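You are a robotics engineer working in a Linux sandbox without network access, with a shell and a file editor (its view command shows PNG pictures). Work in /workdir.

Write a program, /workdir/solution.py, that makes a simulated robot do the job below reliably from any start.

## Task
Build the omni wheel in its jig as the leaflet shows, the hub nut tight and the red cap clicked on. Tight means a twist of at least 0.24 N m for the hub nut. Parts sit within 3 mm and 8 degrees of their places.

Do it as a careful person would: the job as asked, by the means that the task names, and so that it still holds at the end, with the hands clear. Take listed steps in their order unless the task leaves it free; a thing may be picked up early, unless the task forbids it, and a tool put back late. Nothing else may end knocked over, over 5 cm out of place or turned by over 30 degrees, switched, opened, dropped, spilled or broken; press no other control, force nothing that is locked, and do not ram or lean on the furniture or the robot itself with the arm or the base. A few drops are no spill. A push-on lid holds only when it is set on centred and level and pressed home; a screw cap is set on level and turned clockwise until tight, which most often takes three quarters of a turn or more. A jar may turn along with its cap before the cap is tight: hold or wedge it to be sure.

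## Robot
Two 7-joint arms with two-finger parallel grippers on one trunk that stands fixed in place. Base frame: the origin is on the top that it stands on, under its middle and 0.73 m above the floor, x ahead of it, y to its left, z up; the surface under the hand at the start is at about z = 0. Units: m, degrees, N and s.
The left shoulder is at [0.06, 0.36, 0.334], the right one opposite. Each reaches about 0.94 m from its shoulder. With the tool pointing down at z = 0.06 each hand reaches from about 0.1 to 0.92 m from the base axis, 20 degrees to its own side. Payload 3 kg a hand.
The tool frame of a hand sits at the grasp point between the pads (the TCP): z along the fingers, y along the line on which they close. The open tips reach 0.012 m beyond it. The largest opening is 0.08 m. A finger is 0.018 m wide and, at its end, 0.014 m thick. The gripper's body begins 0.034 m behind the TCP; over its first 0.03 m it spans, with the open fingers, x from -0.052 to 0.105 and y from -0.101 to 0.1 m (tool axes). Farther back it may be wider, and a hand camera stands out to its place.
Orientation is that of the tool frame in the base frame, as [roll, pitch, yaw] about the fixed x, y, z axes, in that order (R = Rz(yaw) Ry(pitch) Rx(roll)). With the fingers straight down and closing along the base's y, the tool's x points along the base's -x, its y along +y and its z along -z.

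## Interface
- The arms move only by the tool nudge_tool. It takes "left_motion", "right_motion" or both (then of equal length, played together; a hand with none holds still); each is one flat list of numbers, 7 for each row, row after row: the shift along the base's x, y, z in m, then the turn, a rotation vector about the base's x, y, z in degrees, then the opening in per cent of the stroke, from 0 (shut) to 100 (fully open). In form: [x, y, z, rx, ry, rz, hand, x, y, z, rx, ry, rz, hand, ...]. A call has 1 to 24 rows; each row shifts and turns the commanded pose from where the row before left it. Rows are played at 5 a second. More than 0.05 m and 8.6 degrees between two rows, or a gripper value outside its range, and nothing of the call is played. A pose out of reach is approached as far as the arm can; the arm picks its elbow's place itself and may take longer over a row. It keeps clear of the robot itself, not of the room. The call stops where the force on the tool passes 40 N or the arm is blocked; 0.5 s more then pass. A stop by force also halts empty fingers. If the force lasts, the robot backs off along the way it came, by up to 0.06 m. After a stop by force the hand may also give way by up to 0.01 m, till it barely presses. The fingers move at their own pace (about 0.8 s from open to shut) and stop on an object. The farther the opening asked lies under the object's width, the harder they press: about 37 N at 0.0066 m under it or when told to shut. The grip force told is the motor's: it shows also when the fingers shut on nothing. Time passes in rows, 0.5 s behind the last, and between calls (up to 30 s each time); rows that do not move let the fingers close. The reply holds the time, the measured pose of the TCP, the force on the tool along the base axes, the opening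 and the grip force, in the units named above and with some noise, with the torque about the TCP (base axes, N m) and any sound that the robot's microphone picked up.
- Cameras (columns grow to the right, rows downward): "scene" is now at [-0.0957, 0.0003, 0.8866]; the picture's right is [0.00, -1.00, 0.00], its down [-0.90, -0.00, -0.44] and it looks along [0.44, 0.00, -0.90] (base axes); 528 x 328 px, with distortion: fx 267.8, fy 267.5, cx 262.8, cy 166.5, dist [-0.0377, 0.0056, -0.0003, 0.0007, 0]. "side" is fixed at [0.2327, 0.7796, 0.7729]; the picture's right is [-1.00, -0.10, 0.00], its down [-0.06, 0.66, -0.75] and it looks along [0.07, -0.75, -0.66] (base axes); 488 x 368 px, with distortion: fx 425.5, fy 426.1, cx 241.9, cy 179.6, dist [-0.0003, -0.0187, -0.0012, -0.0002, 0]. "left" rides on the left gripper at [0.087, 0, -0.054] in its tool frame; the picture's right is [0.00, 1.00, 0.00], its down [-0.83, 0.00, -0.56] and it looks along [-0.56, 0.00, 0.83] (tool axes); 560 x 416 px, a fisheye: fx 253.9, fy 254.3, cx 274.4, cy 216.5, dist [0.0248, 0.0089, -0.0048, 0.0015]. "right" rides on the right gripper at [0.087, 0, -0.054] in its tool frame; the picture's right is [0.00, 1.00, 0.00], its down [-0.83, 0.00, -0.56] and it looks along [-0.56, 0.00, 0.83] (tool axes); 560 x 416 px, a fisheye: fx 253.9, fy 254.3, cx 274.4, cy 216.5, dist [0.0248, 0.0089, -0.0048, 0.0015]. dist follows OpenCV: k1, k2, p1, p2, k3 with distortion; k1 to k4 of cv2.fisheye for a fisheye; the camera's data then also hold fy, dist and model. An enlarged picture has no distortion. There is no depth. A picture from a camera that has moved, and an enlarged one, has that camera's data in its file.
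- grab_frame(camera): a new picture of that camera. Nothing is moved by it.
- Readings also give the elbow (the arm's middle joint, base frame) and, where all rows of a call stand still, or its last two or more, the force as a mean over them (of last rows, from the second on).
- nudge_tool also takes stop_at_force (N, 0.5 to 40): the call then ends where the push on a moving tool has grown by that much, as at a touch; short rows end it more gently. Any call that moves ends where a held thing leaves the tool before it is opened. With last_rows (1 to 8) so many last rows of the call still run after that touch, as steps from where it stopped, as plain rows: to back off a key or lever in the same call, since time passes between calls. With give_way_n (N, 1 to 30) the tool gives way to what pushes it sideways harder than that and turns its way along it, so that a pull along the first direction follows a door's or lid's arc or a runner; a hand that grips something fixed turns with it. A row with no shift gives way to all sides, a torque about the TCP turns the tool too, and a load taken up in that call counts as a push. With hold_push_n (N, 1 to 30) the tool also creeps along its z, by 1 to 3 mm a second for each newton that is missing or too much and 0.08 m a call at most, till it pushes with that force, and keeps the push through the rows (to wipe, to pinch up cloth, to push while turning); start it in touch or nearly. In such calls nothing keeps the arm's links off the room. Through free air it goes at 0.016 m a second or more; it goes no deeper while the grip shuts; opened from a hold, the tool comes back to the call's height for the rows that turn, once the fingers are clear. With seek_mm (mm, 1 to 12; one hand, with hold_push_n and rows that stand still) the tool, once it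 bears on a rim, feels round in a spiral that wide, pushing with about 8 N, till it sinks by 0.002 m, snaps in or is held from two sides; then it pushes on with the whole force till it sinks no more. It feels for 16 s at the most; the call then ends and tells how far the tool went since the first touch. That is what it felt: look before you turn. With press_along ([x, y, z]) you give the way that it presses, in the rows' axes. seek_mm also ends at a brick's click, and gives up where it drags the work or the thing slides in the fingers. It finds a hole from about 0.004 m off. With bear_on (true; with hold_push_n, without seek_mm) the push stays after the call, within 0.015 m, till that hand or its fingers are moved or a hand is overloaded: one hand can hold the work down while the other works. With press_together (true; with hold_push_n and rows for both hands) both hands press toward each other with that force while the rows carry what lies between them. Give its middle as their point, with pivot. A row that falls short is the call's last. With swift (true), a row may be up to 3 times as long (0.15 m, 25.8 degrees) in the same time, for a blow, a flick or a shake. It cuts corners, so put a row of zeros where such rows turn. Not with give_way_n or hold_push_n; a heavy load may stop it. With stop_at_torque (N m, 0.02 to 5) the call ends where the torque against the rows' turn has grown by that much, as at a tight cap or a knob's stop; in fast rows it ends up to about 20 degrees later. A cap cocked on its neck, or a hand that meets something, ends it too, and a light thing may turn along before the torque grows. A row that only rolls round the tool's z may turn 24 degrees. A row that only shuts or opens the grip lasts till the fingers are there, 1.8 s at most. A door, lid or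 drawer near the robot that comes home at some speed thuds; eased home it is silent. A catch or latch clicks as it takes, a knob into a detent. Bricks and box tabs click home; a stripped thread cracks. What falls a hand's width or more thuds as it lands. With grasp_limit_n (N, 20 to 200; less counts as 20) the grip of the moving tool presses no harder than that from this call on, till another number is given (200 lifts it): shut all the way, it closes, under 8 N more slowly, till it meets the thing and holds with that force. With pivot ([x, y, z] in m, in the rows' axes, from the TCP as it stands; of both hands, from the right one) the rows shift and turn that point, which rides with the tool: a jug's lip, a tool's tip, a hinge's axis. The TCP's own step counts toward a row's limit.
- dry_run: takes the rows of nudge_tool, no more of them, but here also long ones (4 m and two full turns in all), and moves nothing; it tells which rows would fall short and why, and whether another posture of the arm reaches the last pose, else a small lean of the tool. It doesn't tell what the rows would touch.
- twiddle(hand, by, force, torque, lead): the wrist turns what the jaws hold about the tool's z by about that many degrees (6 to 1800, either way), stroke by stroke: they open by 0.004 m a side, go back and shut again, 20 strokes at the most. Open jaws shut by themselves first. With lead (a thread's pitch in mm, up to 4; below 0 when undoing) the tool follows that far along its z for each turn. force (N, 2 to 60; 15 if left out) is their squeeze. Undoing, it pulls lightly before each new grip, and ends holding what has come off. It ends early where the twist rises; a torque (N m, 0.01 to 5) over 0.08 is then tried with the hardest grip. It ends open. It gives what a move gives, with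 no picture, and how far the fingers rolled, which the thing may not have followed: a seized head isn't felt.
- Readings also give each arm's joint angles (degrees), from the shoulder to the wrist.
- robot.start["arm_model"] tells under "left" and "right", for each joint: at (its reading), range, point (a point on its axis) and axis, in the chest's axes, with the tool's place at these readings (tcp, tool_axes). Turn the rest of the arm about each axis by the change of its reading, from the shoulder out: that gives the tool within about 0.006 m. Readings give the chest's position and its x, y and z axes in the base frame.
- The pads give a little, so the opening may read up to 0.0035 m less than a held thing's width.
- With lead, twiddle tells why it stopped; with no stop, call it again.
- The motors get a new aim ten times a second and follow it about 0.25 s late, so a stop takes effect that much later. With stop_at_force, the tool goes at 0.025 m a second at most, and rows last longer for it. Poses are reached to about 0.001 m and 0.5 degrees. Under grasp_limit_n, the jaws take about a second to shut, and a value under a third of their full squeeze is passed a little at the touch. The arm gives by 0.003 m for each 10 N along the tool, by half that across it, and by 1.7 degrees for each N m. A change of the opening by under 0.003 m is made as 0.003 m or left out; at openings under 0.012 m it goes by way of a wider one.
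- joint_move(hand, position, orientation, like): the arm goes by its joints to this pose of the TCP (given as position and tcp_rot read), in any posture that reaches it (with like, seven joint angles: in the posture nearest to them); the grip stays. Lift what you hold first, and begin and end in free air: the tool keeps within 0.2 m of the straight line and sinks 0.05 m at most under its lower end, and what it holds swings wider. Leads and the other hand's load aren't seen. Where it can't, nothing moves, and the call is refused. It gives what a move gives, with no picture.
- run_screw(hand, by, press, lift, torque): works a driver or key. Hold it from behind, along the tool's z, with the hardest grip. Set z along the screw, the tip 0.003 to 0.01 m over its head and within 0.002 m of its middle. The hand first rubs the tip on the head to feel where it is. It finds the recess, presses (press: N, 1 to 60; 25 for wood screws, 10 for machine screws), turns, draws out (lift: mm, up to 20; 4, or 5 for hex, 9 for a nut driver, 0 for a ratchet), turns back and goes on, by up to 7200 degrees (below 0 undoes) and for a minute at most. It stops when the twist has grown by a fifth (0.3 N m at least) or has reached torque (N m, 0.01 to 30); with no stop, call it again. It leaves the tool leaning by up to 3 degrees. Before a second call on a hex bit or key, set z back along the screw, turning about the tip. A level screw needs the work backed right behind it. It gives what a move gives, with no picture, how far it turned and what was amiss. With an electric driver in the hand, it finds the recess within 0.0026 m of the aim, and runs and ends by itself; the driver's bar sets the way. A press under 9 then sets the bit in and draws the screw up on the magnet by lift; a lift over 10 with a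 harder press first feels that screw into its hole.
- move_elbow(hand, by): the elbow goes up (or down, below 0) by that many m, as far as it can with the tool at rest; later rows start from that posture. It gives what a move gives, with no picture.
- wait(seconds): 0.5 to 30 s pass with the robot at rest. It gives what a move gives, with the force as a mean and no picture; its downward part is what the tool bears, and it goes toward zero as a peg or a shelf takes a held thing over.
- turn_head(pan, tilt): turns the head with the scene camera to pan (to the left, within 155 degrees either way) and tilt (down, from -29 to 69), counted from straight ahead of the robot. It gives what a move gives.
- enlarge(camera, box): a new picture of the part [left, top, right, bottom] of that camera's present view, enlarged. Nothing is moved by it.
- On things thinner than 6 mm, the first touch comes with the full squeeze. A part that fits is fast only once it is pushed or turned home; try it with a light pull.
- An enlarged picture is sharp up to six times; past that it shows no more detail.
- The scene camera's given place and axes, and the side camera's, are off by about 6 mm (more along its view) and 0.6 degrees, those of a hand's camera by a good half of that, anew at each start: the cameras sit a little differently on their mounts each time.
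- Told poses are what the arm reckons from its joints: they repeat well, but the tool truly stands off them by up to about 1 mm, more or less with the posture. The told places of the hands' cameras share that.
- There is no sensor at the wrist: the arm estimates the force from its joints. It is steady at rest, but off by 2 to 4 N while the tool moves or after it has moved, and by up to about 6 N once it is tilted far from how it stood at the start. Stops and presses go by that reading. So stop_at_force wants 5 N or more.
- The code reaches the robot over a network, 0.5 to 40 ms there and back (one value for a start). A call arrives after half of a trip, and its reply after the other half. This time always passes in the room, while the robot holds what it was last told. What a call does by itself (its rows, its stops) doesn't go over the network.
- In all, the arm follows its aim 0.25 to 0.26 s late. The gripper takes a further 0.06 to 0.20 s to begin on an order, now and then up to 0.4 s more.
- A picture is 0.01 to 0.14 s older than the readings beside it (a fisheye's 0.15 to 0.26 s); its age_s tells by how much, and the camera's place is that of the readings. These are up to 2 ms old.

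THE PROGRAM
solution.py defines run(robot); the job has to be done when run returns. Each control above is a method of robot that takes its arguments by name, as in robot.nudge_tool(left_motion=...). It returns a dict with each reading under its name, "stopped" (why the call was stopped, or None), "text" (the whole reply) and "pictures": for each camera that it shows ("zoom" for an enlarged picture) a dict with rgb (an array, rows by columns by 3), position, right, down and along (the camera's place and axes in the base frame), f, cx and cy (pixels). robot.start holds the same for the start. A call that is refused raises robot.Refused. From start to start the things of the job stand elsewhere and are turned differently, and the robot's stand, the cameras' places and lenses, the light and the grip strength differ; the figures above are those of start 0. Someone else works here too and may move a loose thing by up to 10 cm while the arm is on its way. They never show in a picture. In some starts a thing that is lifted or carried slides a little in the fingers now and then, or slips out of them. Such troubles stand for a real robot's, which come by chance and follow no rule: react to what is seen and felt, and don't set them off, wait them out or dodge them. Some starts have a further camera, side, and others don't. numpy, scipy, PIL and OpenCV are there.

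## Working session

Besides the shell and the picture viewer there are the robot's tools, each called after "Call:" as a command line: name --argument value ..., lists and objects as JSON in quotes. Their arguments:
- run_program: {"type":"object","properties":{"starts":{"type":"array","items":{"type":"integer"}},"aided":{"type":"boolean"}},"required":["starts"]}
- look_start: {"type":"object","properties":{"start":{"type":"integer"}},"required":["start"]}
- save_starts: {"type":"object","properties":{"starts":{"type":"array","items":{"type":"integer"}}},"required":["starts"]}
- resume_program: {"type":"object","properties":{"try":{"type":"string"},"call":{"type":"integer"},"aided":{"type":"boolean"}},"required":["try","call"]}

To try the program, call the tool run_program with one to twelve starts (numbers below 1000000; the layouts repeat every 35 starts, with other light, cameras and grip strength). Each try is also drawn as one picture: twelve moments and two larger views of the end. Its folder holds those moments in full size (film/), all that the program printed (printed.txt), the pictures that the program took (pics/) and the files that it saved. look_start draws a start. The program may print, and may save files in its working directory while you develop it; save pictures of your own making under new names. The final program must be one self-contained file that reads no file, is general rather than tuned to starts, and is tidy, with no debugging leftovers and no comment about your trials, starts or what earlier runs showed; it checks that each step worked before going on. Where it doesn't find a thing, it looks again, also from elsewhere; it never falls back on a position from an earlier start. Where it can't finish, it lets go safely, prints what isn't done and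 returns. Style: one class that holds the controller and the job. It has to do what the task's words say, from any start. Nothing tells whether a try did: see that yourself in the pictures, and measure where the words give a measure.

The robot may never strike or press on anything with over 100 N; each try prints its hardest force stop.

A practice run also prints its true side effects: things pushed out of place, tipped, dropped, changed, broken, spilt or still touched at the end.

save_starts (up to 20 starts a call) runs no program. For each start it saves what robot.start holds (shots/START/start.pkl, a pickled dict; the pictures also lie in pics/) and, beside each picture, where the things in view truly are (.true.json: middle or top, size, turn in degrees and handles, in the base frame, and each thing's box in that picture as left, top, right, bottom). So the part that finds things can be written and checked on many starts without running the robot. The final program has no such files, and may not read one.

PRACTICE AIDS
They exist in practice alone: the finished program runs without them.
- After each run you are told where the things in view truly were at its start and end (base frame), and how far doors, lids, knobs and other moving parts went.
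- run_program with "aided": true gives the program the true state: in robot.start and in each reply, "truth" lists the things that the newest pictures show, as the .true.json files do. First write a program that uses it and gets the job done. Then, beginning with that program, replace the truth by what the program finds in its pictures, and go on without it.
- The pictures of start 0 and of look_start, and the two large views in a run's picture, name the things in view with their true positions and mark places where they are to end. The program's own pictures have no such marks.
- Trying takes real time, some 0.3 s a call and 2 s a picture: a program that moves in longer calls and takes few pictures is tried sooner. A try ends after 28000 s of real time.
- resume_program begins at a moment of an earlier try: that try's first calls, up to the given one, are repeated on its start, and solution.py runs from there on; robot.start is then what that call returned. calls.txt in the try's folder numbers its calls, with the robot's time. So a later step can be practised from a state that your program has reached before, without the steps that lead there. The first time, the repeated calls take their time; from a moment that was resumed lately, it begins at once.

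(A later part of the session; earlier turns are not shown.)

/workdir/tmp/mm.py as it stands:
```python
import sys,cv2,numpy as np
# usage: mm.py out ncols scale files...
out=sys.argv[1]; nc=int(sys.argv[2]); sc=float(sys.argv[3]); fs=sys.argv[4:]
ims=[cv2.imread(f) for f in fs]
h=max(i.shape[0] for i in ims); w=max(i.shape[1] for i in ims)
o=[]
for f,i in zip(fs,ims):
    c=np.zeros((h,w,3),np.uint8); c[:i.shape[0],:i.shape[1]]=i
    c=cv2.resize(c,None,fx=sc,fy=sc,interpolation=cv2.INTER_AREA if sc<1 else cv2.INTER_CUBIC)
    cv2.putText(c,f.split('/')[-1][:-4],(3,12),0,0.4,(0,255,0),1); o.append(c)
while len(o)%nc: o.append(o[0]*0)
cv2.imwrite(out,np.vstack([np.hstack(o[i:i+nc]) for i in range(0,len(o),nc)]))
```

```bash
cd /workdir && cat dev/e3.py dev/e4.py; ls runs/*/pics | head -120; cat runs/008_start0/printed.txt | cut -c1-400 | head -60
```

```text
import pickle
def run(robot):
    d=Dev(robot); A=np.array
    M={'left':spread(.94,-2.8,-.59,-.27,.06,-.03),'right':spread(.02,.53,6.2,-.12,-.08,.28)}
    def tcp(h): p,R=d.pose(h); return frame(p,R)
    def wait(t=.5): d.st=robot.wait(seconds=t)
    def fmt(T): return (T[:3,3]*1e3).round(2).tolist(),Rotation.from_matrix(T[:3,:3]).as_euler('xyz',degrees=True).round(2).tolist()
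    def look(h,shape,T,sp,sg,tag):
        z=d.zoom(h,carry(T,shape.middle),shape.radius*1.15+.008,tag); s=Sighting(shape,Picture(z,M[h]),T).search(sp).refine(sg)
        print('  ',tag,fmt(s.pose),round(s.score,2)); d.log[-1]['pose']=s.pose; return s.pose
    d.go('left',[0.40,0.36,0.3]); d.go('right',[0.38,-0.05,0.25])
    # the mast
    d.go('right',[0.30,-0.05,0.2],Rz(170)@DOWN@Ry(-15)); d.grab('right','mast')
    d.go('right',[0.33,-0.05,0.12],Rz(90)@DOWN); wait()
    for k in range(6):
        d.rows('right',[[.0003,0,0,0,0,0,100]]); a=d.pose('right')[0]; wait(); print('small',d.st['time'],a,d.pose('right'),end='\n') if 0 else print('small',d.st['time'],a,d.pose('right')[0],d.st['right_tcp_rot'])
    for k in range(6):
        d.rows('right',[[-.0003,0,0,0,0,.2,100]]); print('small-',d.st['time'],d.pose('right')[0],d.st['right_tcp_rot'])
    for k in range(3):
        d.rows('right',[[0,0,0,0,0,0,100]]); print('zero',d.st['time'],d.pose('right')[0],d.st['right_tcp_rot'])
    for x in (.16,.14,.12,.10,.08,.06):
        p=d.pose('right')[0]; print(x,robot.dry_run(right_motion=[0,0,.03-p[2]+.0,0,0,0,100,x-p[0],0-p[1],0,0,0,0,100])['text'])
    # roller, by its end faces
    Rl=roller_shape(); T=pose(.237,-.117,.02,-61.4)
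    G=pose(yaw=180)@frame([0,0,0],DOWN)
    up=T@frame([0,0,.06],np.eye(3))@G
    d.go('right',up[:3,3],up[:3,:3],op=60); wait()
    T=look('right',Rl,T,spread(4,4,0,0,0,3),spread(4,4,.3,.1,.1,3),'roller')
    g=T@frame([0,0,.0035+.012],np.eye(3))@G
    d.go('right',g[:3,3]+[0,0,.012],g[:3,:3]); d.go('right',g[:3,3],g[:3,:3],stop_at_force=6); wait(); print(d.st['text'])
    d.grab('right','open'); d.zoom('right',g[:3,3],.045,'open')
    d.rows('right',[[0,0,0,0,0,0,0]],grasp_limit_n=25); d.open['right']=0; print(d.st['text'])
    held=inverse(tcp('right'))@T; print('held exp',fmt(held))
    d.go('right',g[:3,3]+[0,0,.05]); wait(); print('gap',d.st['right_finger_gap'],d.st['right_gripper_force'])
    H=look('right',Rl,tcp('right')@held,spread(3,2,3,0,0,2),spread(3,3,3,1,.01,2),'held'); print('held',fmt(inverse(tcp('right'))@H))
    d.go('right',g[:3,3]+[0,0,.012]); d.go('right',g[:3,3]-[0,0,.004],stop_at_force=6); print(d.st['text']); wait(); print(d.st['right_position'],d.st['right_force'],g[:3,3])
    d.rows('right',[[0,0,0,0,0,0,58]]); d.open['right']=58; print(d.st['right_finger_gap'],d.st['time'])
    d.go('right',g[:3,3]+[0,0,.06]); wait()
    look('right',Rl,T,spread(4,4,0,0,0,3),spread(4,4,.3,.1,.1,3),'roller')
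    d.save()
def run(robot):
    d=Dev(robot); A=np.array; h='right'
    d.go('left',[0.40,0.36,0.3]); d.go('right',[0.38,-0.05,0.25])
    cmd=A([0.33,0,0.12]); jm(d,h,cmd,Rz(30)@DOWN,A([52,7,1,148,0,25,23.]))
    def mv(rows,**k):
        nonlocal cmd
        rows=np.atleast_2d(A(rows,float))*1e-3; cmd=cmd+rows.sum(0); d.rows(h,[[*r,0,0,0,100] for r in rows],**k); return err()
    def err():
        p,R=d.pose(h); return ' '.join('%4.1f'%x for x in (p-cmd)*1e3)+' /'+' '.join('%4.1f'%x for x in Rot.from_matrix(R@(Rz(30)@DOWN).T).as_rotvec(degrees=True))
    for ax in range(3):
        print('A',ax,' | '.join(mv(np.eye(3)[ax]*.3)[:14] for k in range(10)))
    print('B'); 
    for k in range(5): print(mv([0,0,10]),'|',mv([0,0,-10]))
    print('B slow')
    for k in range(5): print(mv([0,0,10]),'|',mv([[0,0,-1]]*10))
    print('B 3mm')
    for k in range(5): print(mv([0,0,3]),'|',mv([0,0,-3]))
    print('C')
    for k in range(10): print(mv([0,0,-1],stop_at_force=8))
    print('D')
    for k in range(6):
        mv(np.random.randn(3)*5); v=A([1,1,1.]); print(mv([v*2,-v*3.5,v*2.5,-v*1.6,v*.9,-v*.3]),'|',mv([[0,0,0]]*10))
    print('E')
    for k in range(6):
        cmd=cmd+np.random.randn(3)*.002; q=A(d.st[h+'_joint angles']); t=d.st['time']
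        d.st=robot.joint_move(hand=h,position=[float(x) for x in cmd],orientation=[float(x) for x in Rot.from_matrix(Rz(30)@DOWN).as_euler('xyz',degrees=True)],like=[float(x) for x in q]); print(err(),d.st['time']-t)
    print('F')
    for k in range(6): print(mv([0,0,5]),'|',mv([0,0,-5],give_way_n=5),d.st['time'])
    print(d.st['text'][-300:])
runs/003_start0/pics:
000_left.json
000_left.png
000_right.json
000_right.png
000_scene.json
000_scene.png
000_side.json
000_side.png
002_zoom.json
002_zoom.png

runs/004_start0/pics:
000_left.json
000_left.png
000_right.json
000_right.png
000_scene.json
000_scene.png
000_side.json
000_side.png
002_zoom.json
002_zoom.png
003_zoom.json
003_zoom.png
004_zoom.json
004_zoom.png
005_zoom.json
005_zoom.png
006_zoom.json
006_zoom.png
007_zoom.json
007_zoom.png
008_zoom.json
008_zoom.png
009_zoom.json
009_zoom.png
010_zoom.json
010_zoom.png
011_zoom.json
011_zoom.png
012_zoom.json
012_zoom.png
013_zoom.json
013_zoom.png
014_zoom.json
014_zoom.png
015_left.json
015_left.png

runs/005_start0/pics:
000_left.json
000_left.png
000_right.json
000_right.png
000_scene.json
000_scene.png
000_side.json
000_side.png
004_zoom.json
004_zoom.png
008_zoom.json
008_zoom.png
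011_zoom.json
011_zoom.png
016_zoom.json
016_zoom.png
020_zoom.json
020_zoom.png
023_zoom.json
023_zoom.png
027_zoom.json
027_zoom.png
030_zoom.json
030_zoom.png
034_zoom.json
034_zoom.png
037_zoom.json
037_zoom.png
041_zoom.json
041_zoom.png
044_zoom.json
044_zoom.png
048_zoom.json
048_zoom.png
051_zoom.json
051_zoom.png
055_zoom.json
055_zoom.png
058_zoom.json
058_zoom.png
062_zoom.json
062_zoom.png
065_zoom.json
065_zoom.png
069_zoom.json
069_zoom.png
075_zoom.json
075_zoom.png
078_zoom.json
078_zoom.png
082_zoom.json
082_zoom.png
085_zoom.json
085_zoom.png
089_zoom.json
089_zoom.png
092_zoom.json
092_zoom.png
096_zoom.json
096_zoom.png
100_zoom.json
100_zoom.png
104_zoom.json
104_zoom.png
107_zoom.json
107_zoom.png
110_zoom.json
110_zoom.png
115_zoom.json
left go [0.4  0.36 0.3 ] err [-1.3  0.3 -0.5] 0.25 F [-0.2, -0.5, 0.0] q [7.3, -36.4, -7.3, 157.7, -4.9, 58.4, 3.8] t 1.7
right go [ 0.38 -0.05  0.25] err [-0.4  0.6 -0.2] 0.0 F [-1.6, -1.2, 0.4] q [19.3, -12.0, 24.9, 144.1, 6.8, 47.0, 39.1] t 3.8
right jm [0.33 0.   0.12] err [ 0.  -0.5 -0.5] 0.22 q [ 52.   7.   1. 148.   0.  25.  23.] dq [-1.   0.2  1.  -0.9 -0.6  0.9  0.6] dt 1.6 None
A 0 -0.1 -0.6 -0.2 | -0.4 -0.5 -0.2 |  0.3 -0.5 -0.2 | -0.0 -0.5 -0.2 | -0.3 -0.5 -0.2 | -0.6 -0.5 -0.2 |  0.4 -0.5 -0.3 |  0.1 -0.5 -0.3 | -0.2 -0.5 -0.3 |  0.3 -0.6 -0.2
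A 1  0.2  0.4 -0.2 |  0.2  0.0 -0.3 |  0.2 -0.3 -0.3 |  0.3  0.2 -0.1 |  0.3 -0.2 -0.2 |  0.3 -0.5 -0.2 |  0.3 -0.8 -0.2 |  0.1  0.2 -0.4 |  0.1 -0.2 -0.5 |  0.1 -0.5 -0.4
A 2  0.1 -0.5 -0.7 |  0.2  0.7  0.1 |  0.2  0.6 -0.3 |  0.2  0.6 -0.6 |  0.3  0.6  0.1 |  0.3  0.6 -0.2 |  0.3  0.6 -0.5 |  0.2  0.4  0.2 |  0.2  0.4 -0.2 |  0.2  0.4 -0.4
B
 0.3  0.4  0.3 /-0.0  0.1 -0.1 |  0.3 -0.2 -0.1 /-0.0  0.1 -0.1
 0.3  0.4 -0.3 /-0.1  0.0 -0.1 | -0.0 -0.3 -0.3 /-0.1  0.0 -0.1
-0.1 -0.1  0.1 /-0.0  0.1 -0.1 |  0.2  0.4  0.0 /-0.0  0.1 -0.1
-0.1 -0.1 -0.4 /-0.1  0.0 -0.1 |  0.2  0.3  0.5 /-0.0  0.1 -0.1
-0.1  0.1 -0.4 /-0.1  0.0 -0.1 |  0.3  0.2 -0.1 /-0.1  0.0 -0.1
B slow
-0.3 -0.3 -0.1 /-0.1  0.0 -0.1 | -0.1  0.0 -0.2 /-0.1  0.0 -0.1
 0.1  0.1  0.2 /-0.0  0.1 -0.1 |  0.1  0.5  0.3 /-0.1  0.0 -0.1
-0.3  0.0  0.5 /-0.0  0.1 -0.1 | -0.1 -0.2  0.3 /-0.1  0.0 -0.1
-0.2  0.2  0.1 /-0.1  0.0 -0.1 | -0.1  0.3  0.3 /-0.1  0.0 -0.1
-0.3  0.0  0.1 /-0.1  0.0 -0.1 | -0.1  0.0 -0.1 /-0.1  0.0 -0.1
B 3mm
-0.0  0.2  0.1 /-0.1  0.0 -0.1 |  0.1  0.3 -0.1 /-0.1  0.0 -0.1
 0.1  0.0  0.1 /-0.1  0.0 -0.1 | -0.1  0.2 -0.1 /-0.1  0.0 -0.1
 0.2  0.1 -0.5 /-0.1  0.0 -0.1 | -0.2  0.2  0.3 /-0.0  0.1 -0.1
-0.3  0.0  0.1 /-0.1  0.0 -0.1 | -0.1  0.0 -0.4 /-0.1  0.0 -0.1
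-0.3 -0.2 -0.1 /-0.1  0.0 -0.1 | -0.0  0.1 -0.2 /-0.1  0.0 -0.1
C
-0.1  0.2 -0.2 /-0.1  0.0 -0.1
-0.1  0.0 -0.2 /-0.1  0.0 -0.1
-0.1  0.0 -0.5 /-0.1  0.0 -0.1
-0.2  0.1 -0.1 /-0.1  0.0 -0.1
-0.2  0.2 -0.2 /-0.1  0.0 -0.1
-0.3  0.2 -0.4 /-0.1  0.0 -0.1
-0.2  0.0 -0.5 /-0.1  0.0 -0.1
-0.1  0.1 -0.6 /-0.1  0.0 -0.1
-0.0  0.2 -0.1 /-0.0  0.1 -0.1
-0.2  0.0  0.7 /-0.1  0.0 -0.1
D
 0.3  0.4 -0.0 /-0.1  0.0 -0.1 |  0.3  0.4 -0.0 /-0.1  0.0 -0.1
-0.1 -0.1 -0.1 /-0.1  0.0 -0.1 | -0.1 -0.1 -0.1 /-0.1  0.0 -0.1
 0.7 -0.0 -0.2 /-0.1  0.0 -0.1 |  0.6  0.1 -0.2 /-0.1  0.0 -0.1
 0.2 -0.2 -0.1 /-0.1  0.0 -0.1 |  0.2 -0.2 -0.1 /-0.1  0.0 -0.1
 0.2 -0.1  0.0 /-0.1  0.0 -0.1 |  0.2 -0.1  0.0 /-0.1  0.0 -0.1
 0.5  0.4 -0.0 /-0.1  0.0 -0.1 |  0.5  0.4 -0.0 /-0.1  0.0 -0.1
E
-0.2  0.1 -0.3 /-0.1  0.0 -0.1 0.7999999999999972
-0.3  0.2 -0.1 /-0.0  0.1 -0.1 0.7000000000000028
-0.2  0.4  0.1 /-0.1  0.0 -0.1 0.7000000000000028
-0.3  0.1 -0.5 /-0.1  0.0 -0.1 0.8999999999999915
-0.0  0.2  0.5 /-0.1  0.0 -0.1 0.7999999999999972
 0.0 -0.0 -0.3 /-0.0  0.1 -0.1 0.7000000000000028
F
 0.1 -0.2  0.2 /-0.1  0.0 -0.1 |  0.2  0.2 -0.2 /-0.0  0.1 -0.1 100.2
 0.0 -0.2 -0.0 /-0.1  0.0 -0.1 |  0.2  0.1 -0.7 /-0.1  0.0 -0.1 101.7
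 0.2 -0.1 -0.3 /-0.1  0.0 -0.1 |  0.2  0.3 -0.2 /-0.1  0.0 -0.1 103.1
 0.3  0.1  0.4 /-0.1  0.0 -0.1 |  0.4  0.1 -0.4 /-0.1  0.0 -0.1 104.5
 0.3  0.2 -0.0 /-0.1  0.0 -0.1 | -0.4  0.3 -0.6 /-0.1  0.0 -0.1 106.0
-0.1  0.2 -0.1 /-0.1  0.0 -0.1 |  0.0  0.4 -0.0 /-0.0  0.1 -0.1 107.4
.1
right_joint angles: [48.2, 3.8, 4.8, 148.1, -0.7, 28.3, 23.7]
right_elbow: [0.1228, -0.2791, 0.6442]
right joints allow a turn about the tool's z of: [90.0, -230.0]
```

```bash
cd /workdir && python3 tmp/mm.py tmp/a.png 4 0.9 runs/004_start0/pics/0{02,03,04,05,06,07,08,09,10,11,12,13,14}_zoom.png runs/004_start0/pics/015_left.png runs/003_start0/pics/002_zoom.png
```

```text
(no output)
```

View /workdir/tmp/a.png

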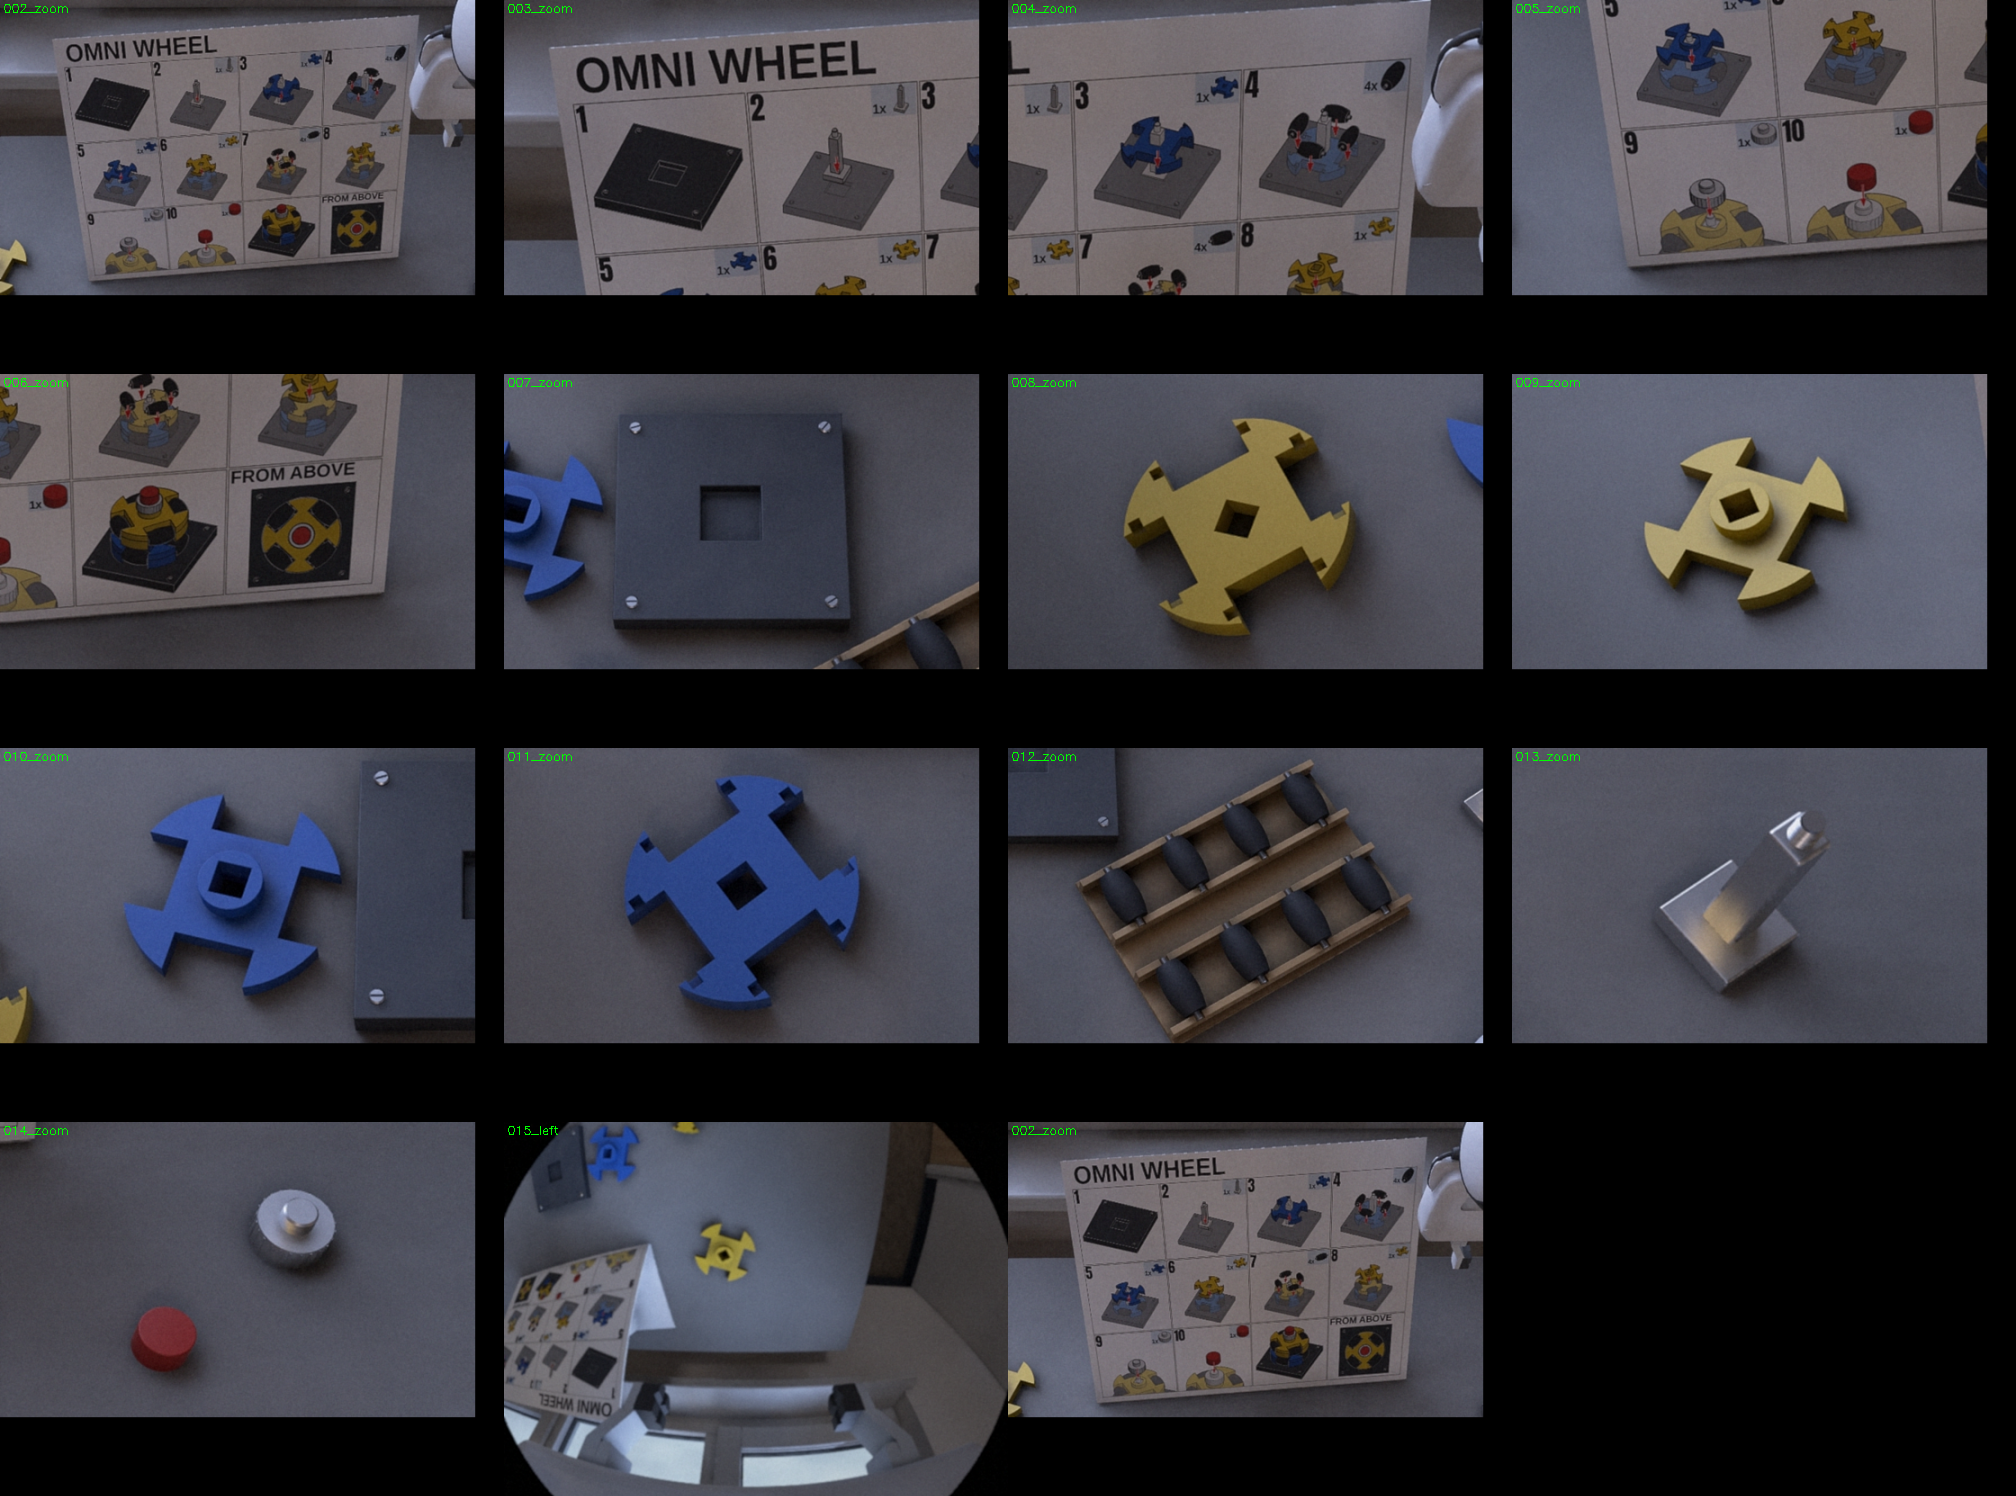

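```bash
cd /workdir && python3 -c "
import pickle,numpy as np
for s in range(35):
    d=pickle.load(open(f'shots/{s}/start.pkl','rb'))
    m=d['arm_model']
    if s==0: print(m); print(d.keys()); print({k:v for k,v in d['pictures']['left'].items() if k!='rgb'}); print({k:v for k,v in d['pictures']['scene'].items() if k!='rgb'})
    print(s,d['chest position'],d['chest axes'][0],d['left_position'],np.round(d['left_tcp_rot']),d['right_position'],np.round(d['right_tcp_rot']),np.round(d['left_joint angles']).astype(int),np.round(d['right_joint angles']).astype(int),list(d['pictures']),d['pictures']['scene']['position'])
"; python3 tmp/mm.py tmp/a.png 5 0.76 $(for s in $(seq 0 34); do echo shots/$s/pics/000_scene.png; done)
```

```text
{'left': {'at': [17.64, -13.3, 6.43, 132.54, 1.7, 60.71, 23.04], 'range': [[-164.0, 164.0], [-99.0, 99.0], [-164.0, 164.0], [6.0, 174.0], [-164.0, 164.0], [-33.0, 179.0], [-209.0, 119.0]], 'point': [[0.06, 0.36, 0.0], [0.06, 0.36, 0.0], [-0.0093, 0.382, 0.3076], [0.064, 0.3491, 0.3264], [0.4082, 0.1998, 0.2103], [0.4082, 0.1998, 0.2103], [0.4891, 0.1653, 0.1033]], 'axis': [[0.0, 0.0, -1.0], [0.303, 0.953, 0.0], [0.2192, -0.0697, -0.9732], [0.4049, 0.914, 0.0257], [-0.8023, 0.3416, 0.4896], [0.3918, 0.9201, -0.0001], [0.0003, -0.0001, 1.0]], 'slides': [False, False, False, False, False, False, False], 'tcp': [0.4891, 0.1653, 0.0033], 'tool_axes': [[-1.0, 0.0004, 0.0003], [0.0004, 1.0, 0.0001], [-0.0003, 0.0001, -1.0]]}, 'right': {'at': [6.27, -16.47, 4.57, 143.39, 1.6, 52.97, 9.66], 'range': [[-164.0, 164.0], [-99.0, 99.0], [-164.0, 164.0], [6.0, 174.0], [-164.0, 164.0], [-33.0, 179.0], [-209.0, 119.0]], 'point': [[0.06, -0.36, 0.0], [0.06, -0.36, 0.0], [-0.0291, -0.3698, 0.3031], [0.0486, -0.3546, 0.3264], [0.3996, -0.2924, 0.1614], [0.3996, -0.2924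, 0.1614], [0.4865, -0.2776, 0.0545]], 'axis': [[0.0, 0.0, 1.0], [-0.1092, 0.994, 0.0], [-0.2819, -0.031, 0.959], [-0.1847, 0.9825, -0.0226], [0.7877, 0.1343, -0.6012], [-0.1683, 0.9857, -0.0003], [0.0013, -0.0001, -1.0]], 'slides': [False, False, False, False, False, False, False], 'tcp': [0.4866, -0.2776, -0.0455], 'tool_axes': [[-1.0, -0.0005, -0.0013], [-0.0005, 1.0, -0.0001], [0.0013, -0.0001, -1.0]]}}
dict_keys(['stopped', 'text', 'time', 'left_position', 'left_tcp_rot', 'left_force', 'left_ft_torque', 'left_finger_gap', 'left_gripper_force', 'left_joint angles', 'left_elbow', 'right_position', 'right_tcp_rot', 'right_force', 'right_ft_torque', 'right_finger_gap', 'right_gripper_force', 'right_joint angles', 'right_elbow', 'chest position', 'chest axes', 'head pan, tilt', 'pictures', 'arm_model'])
{'position': array([0.4023, 0.1653, 0.392 ]), 'right': array([1.e-03, 1.e+00, 3.e-04]), 'down': array([ 0.8282, -0.001 ,  0.5605]), 'along': array([ 5.605e-01, -3.000e-04, -8.282e-01]), 'f': 253.9, 'cx': 274.4, 'cy': 216.5, 'fy': 254.3, 'dist': array([ 0.0248,  0.0089, -0.0048,  0.0015]), 'model': 'fisheye', 'age_s': 0.234}
{'position': array([-9.570e-02,  3.000e-04,  8.866e-01]), 'right': array([ 0.004, -1.   ,  0.   ]), 'down': array([-0.8996, -0.0036, -0.4367]), 'along': array([ 0.4367,  0.0018, -0.8996]), 'f': 267.8, 'cx': 262.8, 'cy': 166.5, 'fy': 267.5, 'dist': array([-0.0377,  0.0056, -0.0003,  0.0007,  0.    ]), 'model': 'radial', 'age_s': 0.106}
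0 [0.0002, 0.0001, 0.3341] [1.0, -0.0004, 0.0] [0.4893, 0.165, 0.3371] [-180.    0. -180.] [0.4865, -0.2778, 0.2885] [ 180.    0. -180.] [ 18 -13   6 132   2  61  23] [  6 -16   5 143   2  53  10] ['scene', 'right', 'left', 'side'] [-9.570e-02  3.000e-04  8.866e-01]
1 [-0.0001, -0.0, 0.3339] [1.0, -0.0004, 0.0] [0.4366, 0.3632, 0.3414] [180.   0. 180.] [0.5552, -0.0707, 0.3359] [180.   0. 180.] [ -1 -31   0 148   0  63  -1] [ 25   4   5 113   0  63  31] ['scene', 'right', 'left', 'side'] [-0.1028  0.0145  0.8824]
2 [0.0001, -0.0, 0.334] [1.0, 0.0, 0.0] [0.6401, 0.2393, 0.3274] [ 180.    0. -180.] [0.5437, -0.2918, 0.2416] [-180.    0. -180.] [  7   8   5 109  -1  63  12] [  4  -3   4 137   0  46   8] ['scene', 'right', 'left', 'side'] [-0.1005  0.0124  0.8838]
3 [-0.0001, 0.0, 0.3338] [1.0, -0.0004, 0.0] [0.5877, -0.026, 0.2968] [180.   0. 180.] [0.4979, -0.4697, 0.3357] [-180.    0.  180.] [32 20  5 97 -2 63 37] [-15 -17   0 136   0  60 -14] ['scene', 'right', 'left', 'side'] [-0.0933 -0.0054  0.8889]
4 [0.0001, 0.0001, 0.334] [1.0, 0.0, 0.0] [0.485, 0.0011, 0.3251] [180.   0. 180.] [0.3794, -0.4279, 0.2847] [-180.    0. -180.] [ 34   2   6 117   0  61  40] [-13 -38   2 161   1  56 -13] ['scene', 'right', 'left', 'side'] [-0.1008 -0.0154  0.8841]
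5 [0.0, -0.0001, 0.3339] [1.0, 0.0, 0.0] [0.4906, 0.3896, 0.3068] [-180.    0.  180.] [0.5978, -0.1498, 0.2823] [-180.   -0.  180.] [ -5 -18   1 142   0  56  -4] [ 16   8   6 116  -1  56  22] ['scene', 'right', 'left', 'side'] [-0.0965 -0.0028  0.886 ]
6 [0.0, 0.0, 0.3339] [1.0, 0.0, 0.0] [0.5908, 0.0342, 0.2589] [-180.    0.  180.] [0.4925, -0.4136, 0.2812] [-180.    0. -180.] [ 27  17   5 107  -2  56  33] [ -9 -16   2 144   0  52  -8] ['scene', 'right', 'left', 'side'] [-0.0967 -0.012   0.8868]
7 [-0.0001, -0.0001, 0.3341] [1.0, 0.0, 0.0] [0.6521, -0.0258, 0.2599] [-180.    0.  180.] [0.3839, -0.419, 0.2583] [ 180.    0. -180.] [33 32  0 84  0 64 33] [-14 -34   4 163   2  51 -12] ['scene', 'right', 'left', 'side'] [-0.0963  0.0055  0.8863]
8 [0.0001, -0.0001, 0.334] [1.0, -0.0004, 0.0] [0.5296, 0.1813, 0.2749] [-180.    0.  180.] [0.4633, -0.3142, 0.3085] [180.  -0. 180.] [ 15  -4   6 132   0  52  20] [  4 -23   3 146   1  57   6] ['scene', 'right', 'left', 'side'] [-0.1019 -0.0072  0.8821]
9 [0.0001, 0.0, 0.3339] [1.0, 0.0, 0.0] [0.4778, 0.285, 0.3233] [-180.    0. -180.] [0.6378, -0.1272, 0.3016] [180.  -0. 180.] [  6 -21   4 142   2  59   9] [ 19  14   3 104  -1  62  22] ['scene', 'right', 'left', 'side'] [-0.105   0.0237  0.883 ]
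10 [0.0002, 0.0001, 0.3341] [1.0, -0.0004, 0.0] [0.5207, 0.2093, 0.3098] [-180.    0. -180.] [0.4833, -0.1813, 0.3171] [180.   0. 180.] [ 13  -9   5 133   1  57  17] [ -3 -16  25 136   8  58  17] ['scene', 'right', 'left', 'side'] [-0.0986  0.0153  0.8857]
11 [-0.0004, -0.0, 0.3338] [1.0, -0.0004, 0.0] [0.4186, 0.523, 0.349] [-180.    0.  180.] [0.4806, 0.0659, 0.2591] [-180.    0.  180.] [-25 -28   1 144   0  64 -25] [ 41  13   5 113  -1  54  46] ['scene', 'right', 'left', 'side'] [-0.0995  0.016   0.8839]
12 [0.0001, -0.0001, 0.3341] [1.0, -0.0004, 0.0] [0.355, 0.496, 0.2584] [-180.    0.  180.] [0.5499, 0.1039, 0.2969] [-180.    0. -180.] [  2 -40 -29 163 -22  55  -8] [41 24  3 91 -1 65 44] ['scene', 'right', 'left', 'side'] [-0.1048  0.0344  0.8872]
13 [0.0, 0.0001, 0.334] [1.0, -0.0004, 0.0] [0.5289, -0.0157, 0.255] [-180.    0.  180.] [0.348, -0.4417, 0.3333] [-180.    0.  180.] [ 35  14   4 113  -1  54  39] [ -4 -48 -11 159  -9  68  -8] ['scene', 'right', 'left', 'side'] [-0.096  -0.0051  0.8865]
14 [-0.0, -0.0001, 0.3341] [1.0, -0.0002, 0.0] [0.5806, 0.1505, 0.3249] [180.   0. 180.] [0.5688, -0.3614, 0.2551] [-180.    0.  180.] [ 17   3   5 116   0  61  22] [  0  -1   0 132   0  49   0] ['scene', 'right', 'left', 'side'] [-0.0961 -0.0149  0.8877]
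15 [0.0, -0.0, 0.334] [1.0, 0.0, 0.0] [0.5399, 0.1538, 0.2629] [ 180.    0. -180.] [0.4681, -0.2513, 0.33] [-180.   -0.  180.] [ 48   0 -25 129   0  51  23] [  6 -22   8 142   3  60  12] ['scene', 'right', 'left', 'side'] [-0.0968  0.0126  0.8867]
16 [-0.0, 0.0, 0.334] [1.0, 0.0, 0.0] [0.5353, 0.0137, 0.2711] [-180.    0. -180.] [0.5223, -0.3621, 0.275] [-180.    0.  180.] [ 33  10   3 114  -1  55  37] [ -2 -10   2 140   0  51  -1] ['scene', 'right', 'left', 'side'] [-0.0952 -0.0055  0.8874]
17 [-0.0001, -0.0001, 0.3339] [1.0, 0.0, 0.0] [0.5059, 0.4416, 0.2436] [180.   0. 180.] [0.5693, -0.1591, 0.2998] [ 180.   -0. -180.] [-10  -9   0 143   0  46 -10] [ 17   2   5 121   0  57  22] ['scene', 'right', 'left', 'side'] [-0.1001  0.0024  0.8831]
18 [0.0001, -0.0, 0.3341] [1.0, 0.0, 0.0] [0.5304, 0.2661, 0.2557] [-180.    0. -180.] [0.6338, -0.2734, 0.3281] [-180.    0.  180.] [  6  -6   5 138   1  48  11] [  4   6   4 112  -1  62   9] ['scene', 'right', 'left', 'side'] [-0.0959  0.0123  0.8874]
19 [0.0, -0.0, 0.3341] [1.0, -0.0004, 0.0] [0.5995, 0.1717, 0.3302] [-180.    0.  180.] [0.5137, -0.298, 0.2999] [-180.    0.  180.] [ 13   4   6 114   0  62  20] [  3 -13   4 138   1  55   7] ['scene', 'right', 'left', 'side'] [-0.097  -0.0041  0.8856]
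20 [-0.0002, 0.0001, 0.3339] [1.0, 0.0, 0.0] [0.5354, 0.4053, 0.2848] [-180.    0.  180.] [0.532, -0.1139, 0.2407] [ 180.    0. -180.] [ -4  -9  -1 136   0  53  -5] [ 23   4   5 128   0  48  28] ['scene', 'right', 'left', 'side'] [-0.0967  0.0093  0.8864]
21 [-0.0, 0.0, 0.3341] [1.0, 0.0, 0.0] [0.5153, 0.219, 0.2638] [-180.    0. -180.] [0.5824, -0.236, 0.2732] [ 180.   -0. -180.] [  8  -7   9 138   1  49  16] [  9   2   5 125   0  53  14] ['scene', 'right', 'left', 'side'] [-9.160e-02  3.000e-04  8.905e-01]
22 [-0.0, 0.0002, 0.3338] [1.0, 0.0, 0.0] [0.4847, -0.0225, 0.2826] [ 180.    0. -180.] [0.4374, -0.506, 0.2486] [180.  -0. 180.] [ 37   7   5 117  -1  56  42] [-24 -18   3 151   1  47 -22] ['scene', 'right', 'left', 'side'] [-0.0983 -0.0127  0.8855]
23 [-0.0001, -0.0, 0.3339] [1.0, 0.0, 0.0] [0.506, 0.4421, 0.2539] [-180.    0. -180.] [0.5983, -0.024, 0.2879] [-180.    0. -180.] [-11 -10   0 142   0  48 -10] [ 28  17   4 102  -1  61  33] ['scene', 'right', 'left', 'side'] [-0.0944  0.0098  0.8884]
24 [0.0, 0.0, 0.3339] [1.0, 0.0, 0.0] [0.6078, 0.2555, 0.3391] [ 180.    0. -180.] [0.6054, -0.2419, 0.3453] [-180.    0.  180.] [  6   1   5 116   0  63  11] [  7   1   5 115   0  64  12] ['scene', 'right', 'left', 'side'] [-0.0926  0.0116  0.8903]
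25 [0.0, 0.0001, 0.3339] [1.0, 0.0, 0.0] [0.4732, 0.2992, 0.2934] [-180.    0.  180.] [0.5718, -0.2243, 0.2578] [ 180.   -0. -180.] [  5 -20   3 146   1  54   7] [ 10   2   4 128   0  50  15] ['scene', 'right', 'left', 'side'] [-0.1006  0.0166  0.8845]
26 [-0.0001, -0.0, 0.334] [1.0, 0.0, 0.0] [0.4525, 0.3418, 0.3039] [-180.    0.  180.] [0.6186, -0.1129, 0.2584] [-180.    0. -180.] [  1 -25   2 149   1  56   2] [ 20  15   4 110  -1  55  25] ['scene', 'right', 'left', 'side'] [-9.400e-02  4.000e-04  8.882e-01]
27 [0.0001, 0.0002, 0.3342] [1.0, 0.0, 0.0] [0.6765, 0.1265, 0.2885] [-180.    0. -180.] [0.5331, -0.374, 0.2797] [-180.    0.  180.] [17 21  4 96 -2 63 22] [ -2  -9   0 137   0  52  -2] ['scene', 'right', 'left', 'side'] [-0.0931  0.0029  0.8889]
28 [-0.0001, 0.0, 0.334] [1.0, 0.0, 0.0] [0.5498, 0.3859, 0.286] [-180.    0.  180.] [0.6373, -0.1902, 0.2903] [ 180.    0. -180.] [ -2  -7   0 133   0  53  -3] [ 11  11   6 110  -1  59  17] ['scene', 'right', 'left', 'side'] [-0.0987  0.0187  0.8864]
29 [0.0, -0.0001, 0.3341] [1.0, 0.0, 0.0] [0.5893, 0.3128, 0.2823] [180.   0. 180.] [0.6066, -0.2803, 0.2913] [-180.    0. -180.] [  4   0   1 126   0  54   5] [  5   3   4 121   0  56   8] ['scene', 'right', 'left', 'side'] [-0.092  -0.0013  0.89  ]
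30 [-0.0, 0.0, 0.3342] [1.0, 0.0, 0.0] [0.4423, 0.2622, 0.3468] [-180.    0. -180.] [0.5245, -0.1177, 0.2973] [-180.    0.  180.] [  9 -28   5 144   3  63  12] [ -6  -2  33 126   2  56  26] ['scene', 'right', 'left', 'side'] [-0.1014  0.0196  0.8845]
31 [-0.0, 0.0001, 0.3339] [1.0, 0.0, 0.0] [0.6444, 0.2, 0.324] [-180.    0. -180.] [0.5972, -0.2583, 0.2882] [-180.    0.  180.] [ 10  10   6 106  -1  63  16] [  6   2   5 122   0  55  11] ['scene', 'right', 'left', 'side'] [-0.0949 -0.0114  0.8882]
32 [0.0, 0.0001, 0.3339] [1.0, 0.0, 0.0] [0.5193, 0.427, 0.2421] [180.   0. 180.] [0.5751, -0.0416, 0.3419] [ 180.    0. -180.] [ -9  -7   1 141   0  46  -8] [ 27  10   5 105  -1  66  32] ['scene', 'right', 'left', 'side'] [-0.103   0.0205  0.8836]
33 [-0.0001, -0.0001, 0.334] [1.0, -0.0004, 0.0] [0.6364, 0.2748, 0.3453] [180.   0. 180.] [0.6229, -0.3093, 0.3149] [-180.    0.  180.] [  6   5   3 110   0  65   9] [  4   4   1 116   0  60   5] ['scene', 'right', 'left', 'side'] [-0.0992  0.0107  0.8845]
34 [0.0, 0.0, 0.3341] [1.0, 0.0, 0.0] [0.5286, 0.2611, 0.2438] [-180.    0. -180.] [0.5979, -0.1028, 0.294] [-180.    0. -180.] [  6  -5   6 138   1  46  11] [ 20  10   6 111  -1  59  26] ['scene', 'right', 'left', 'side'] [-0.099   0.0051  0.8841]
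```

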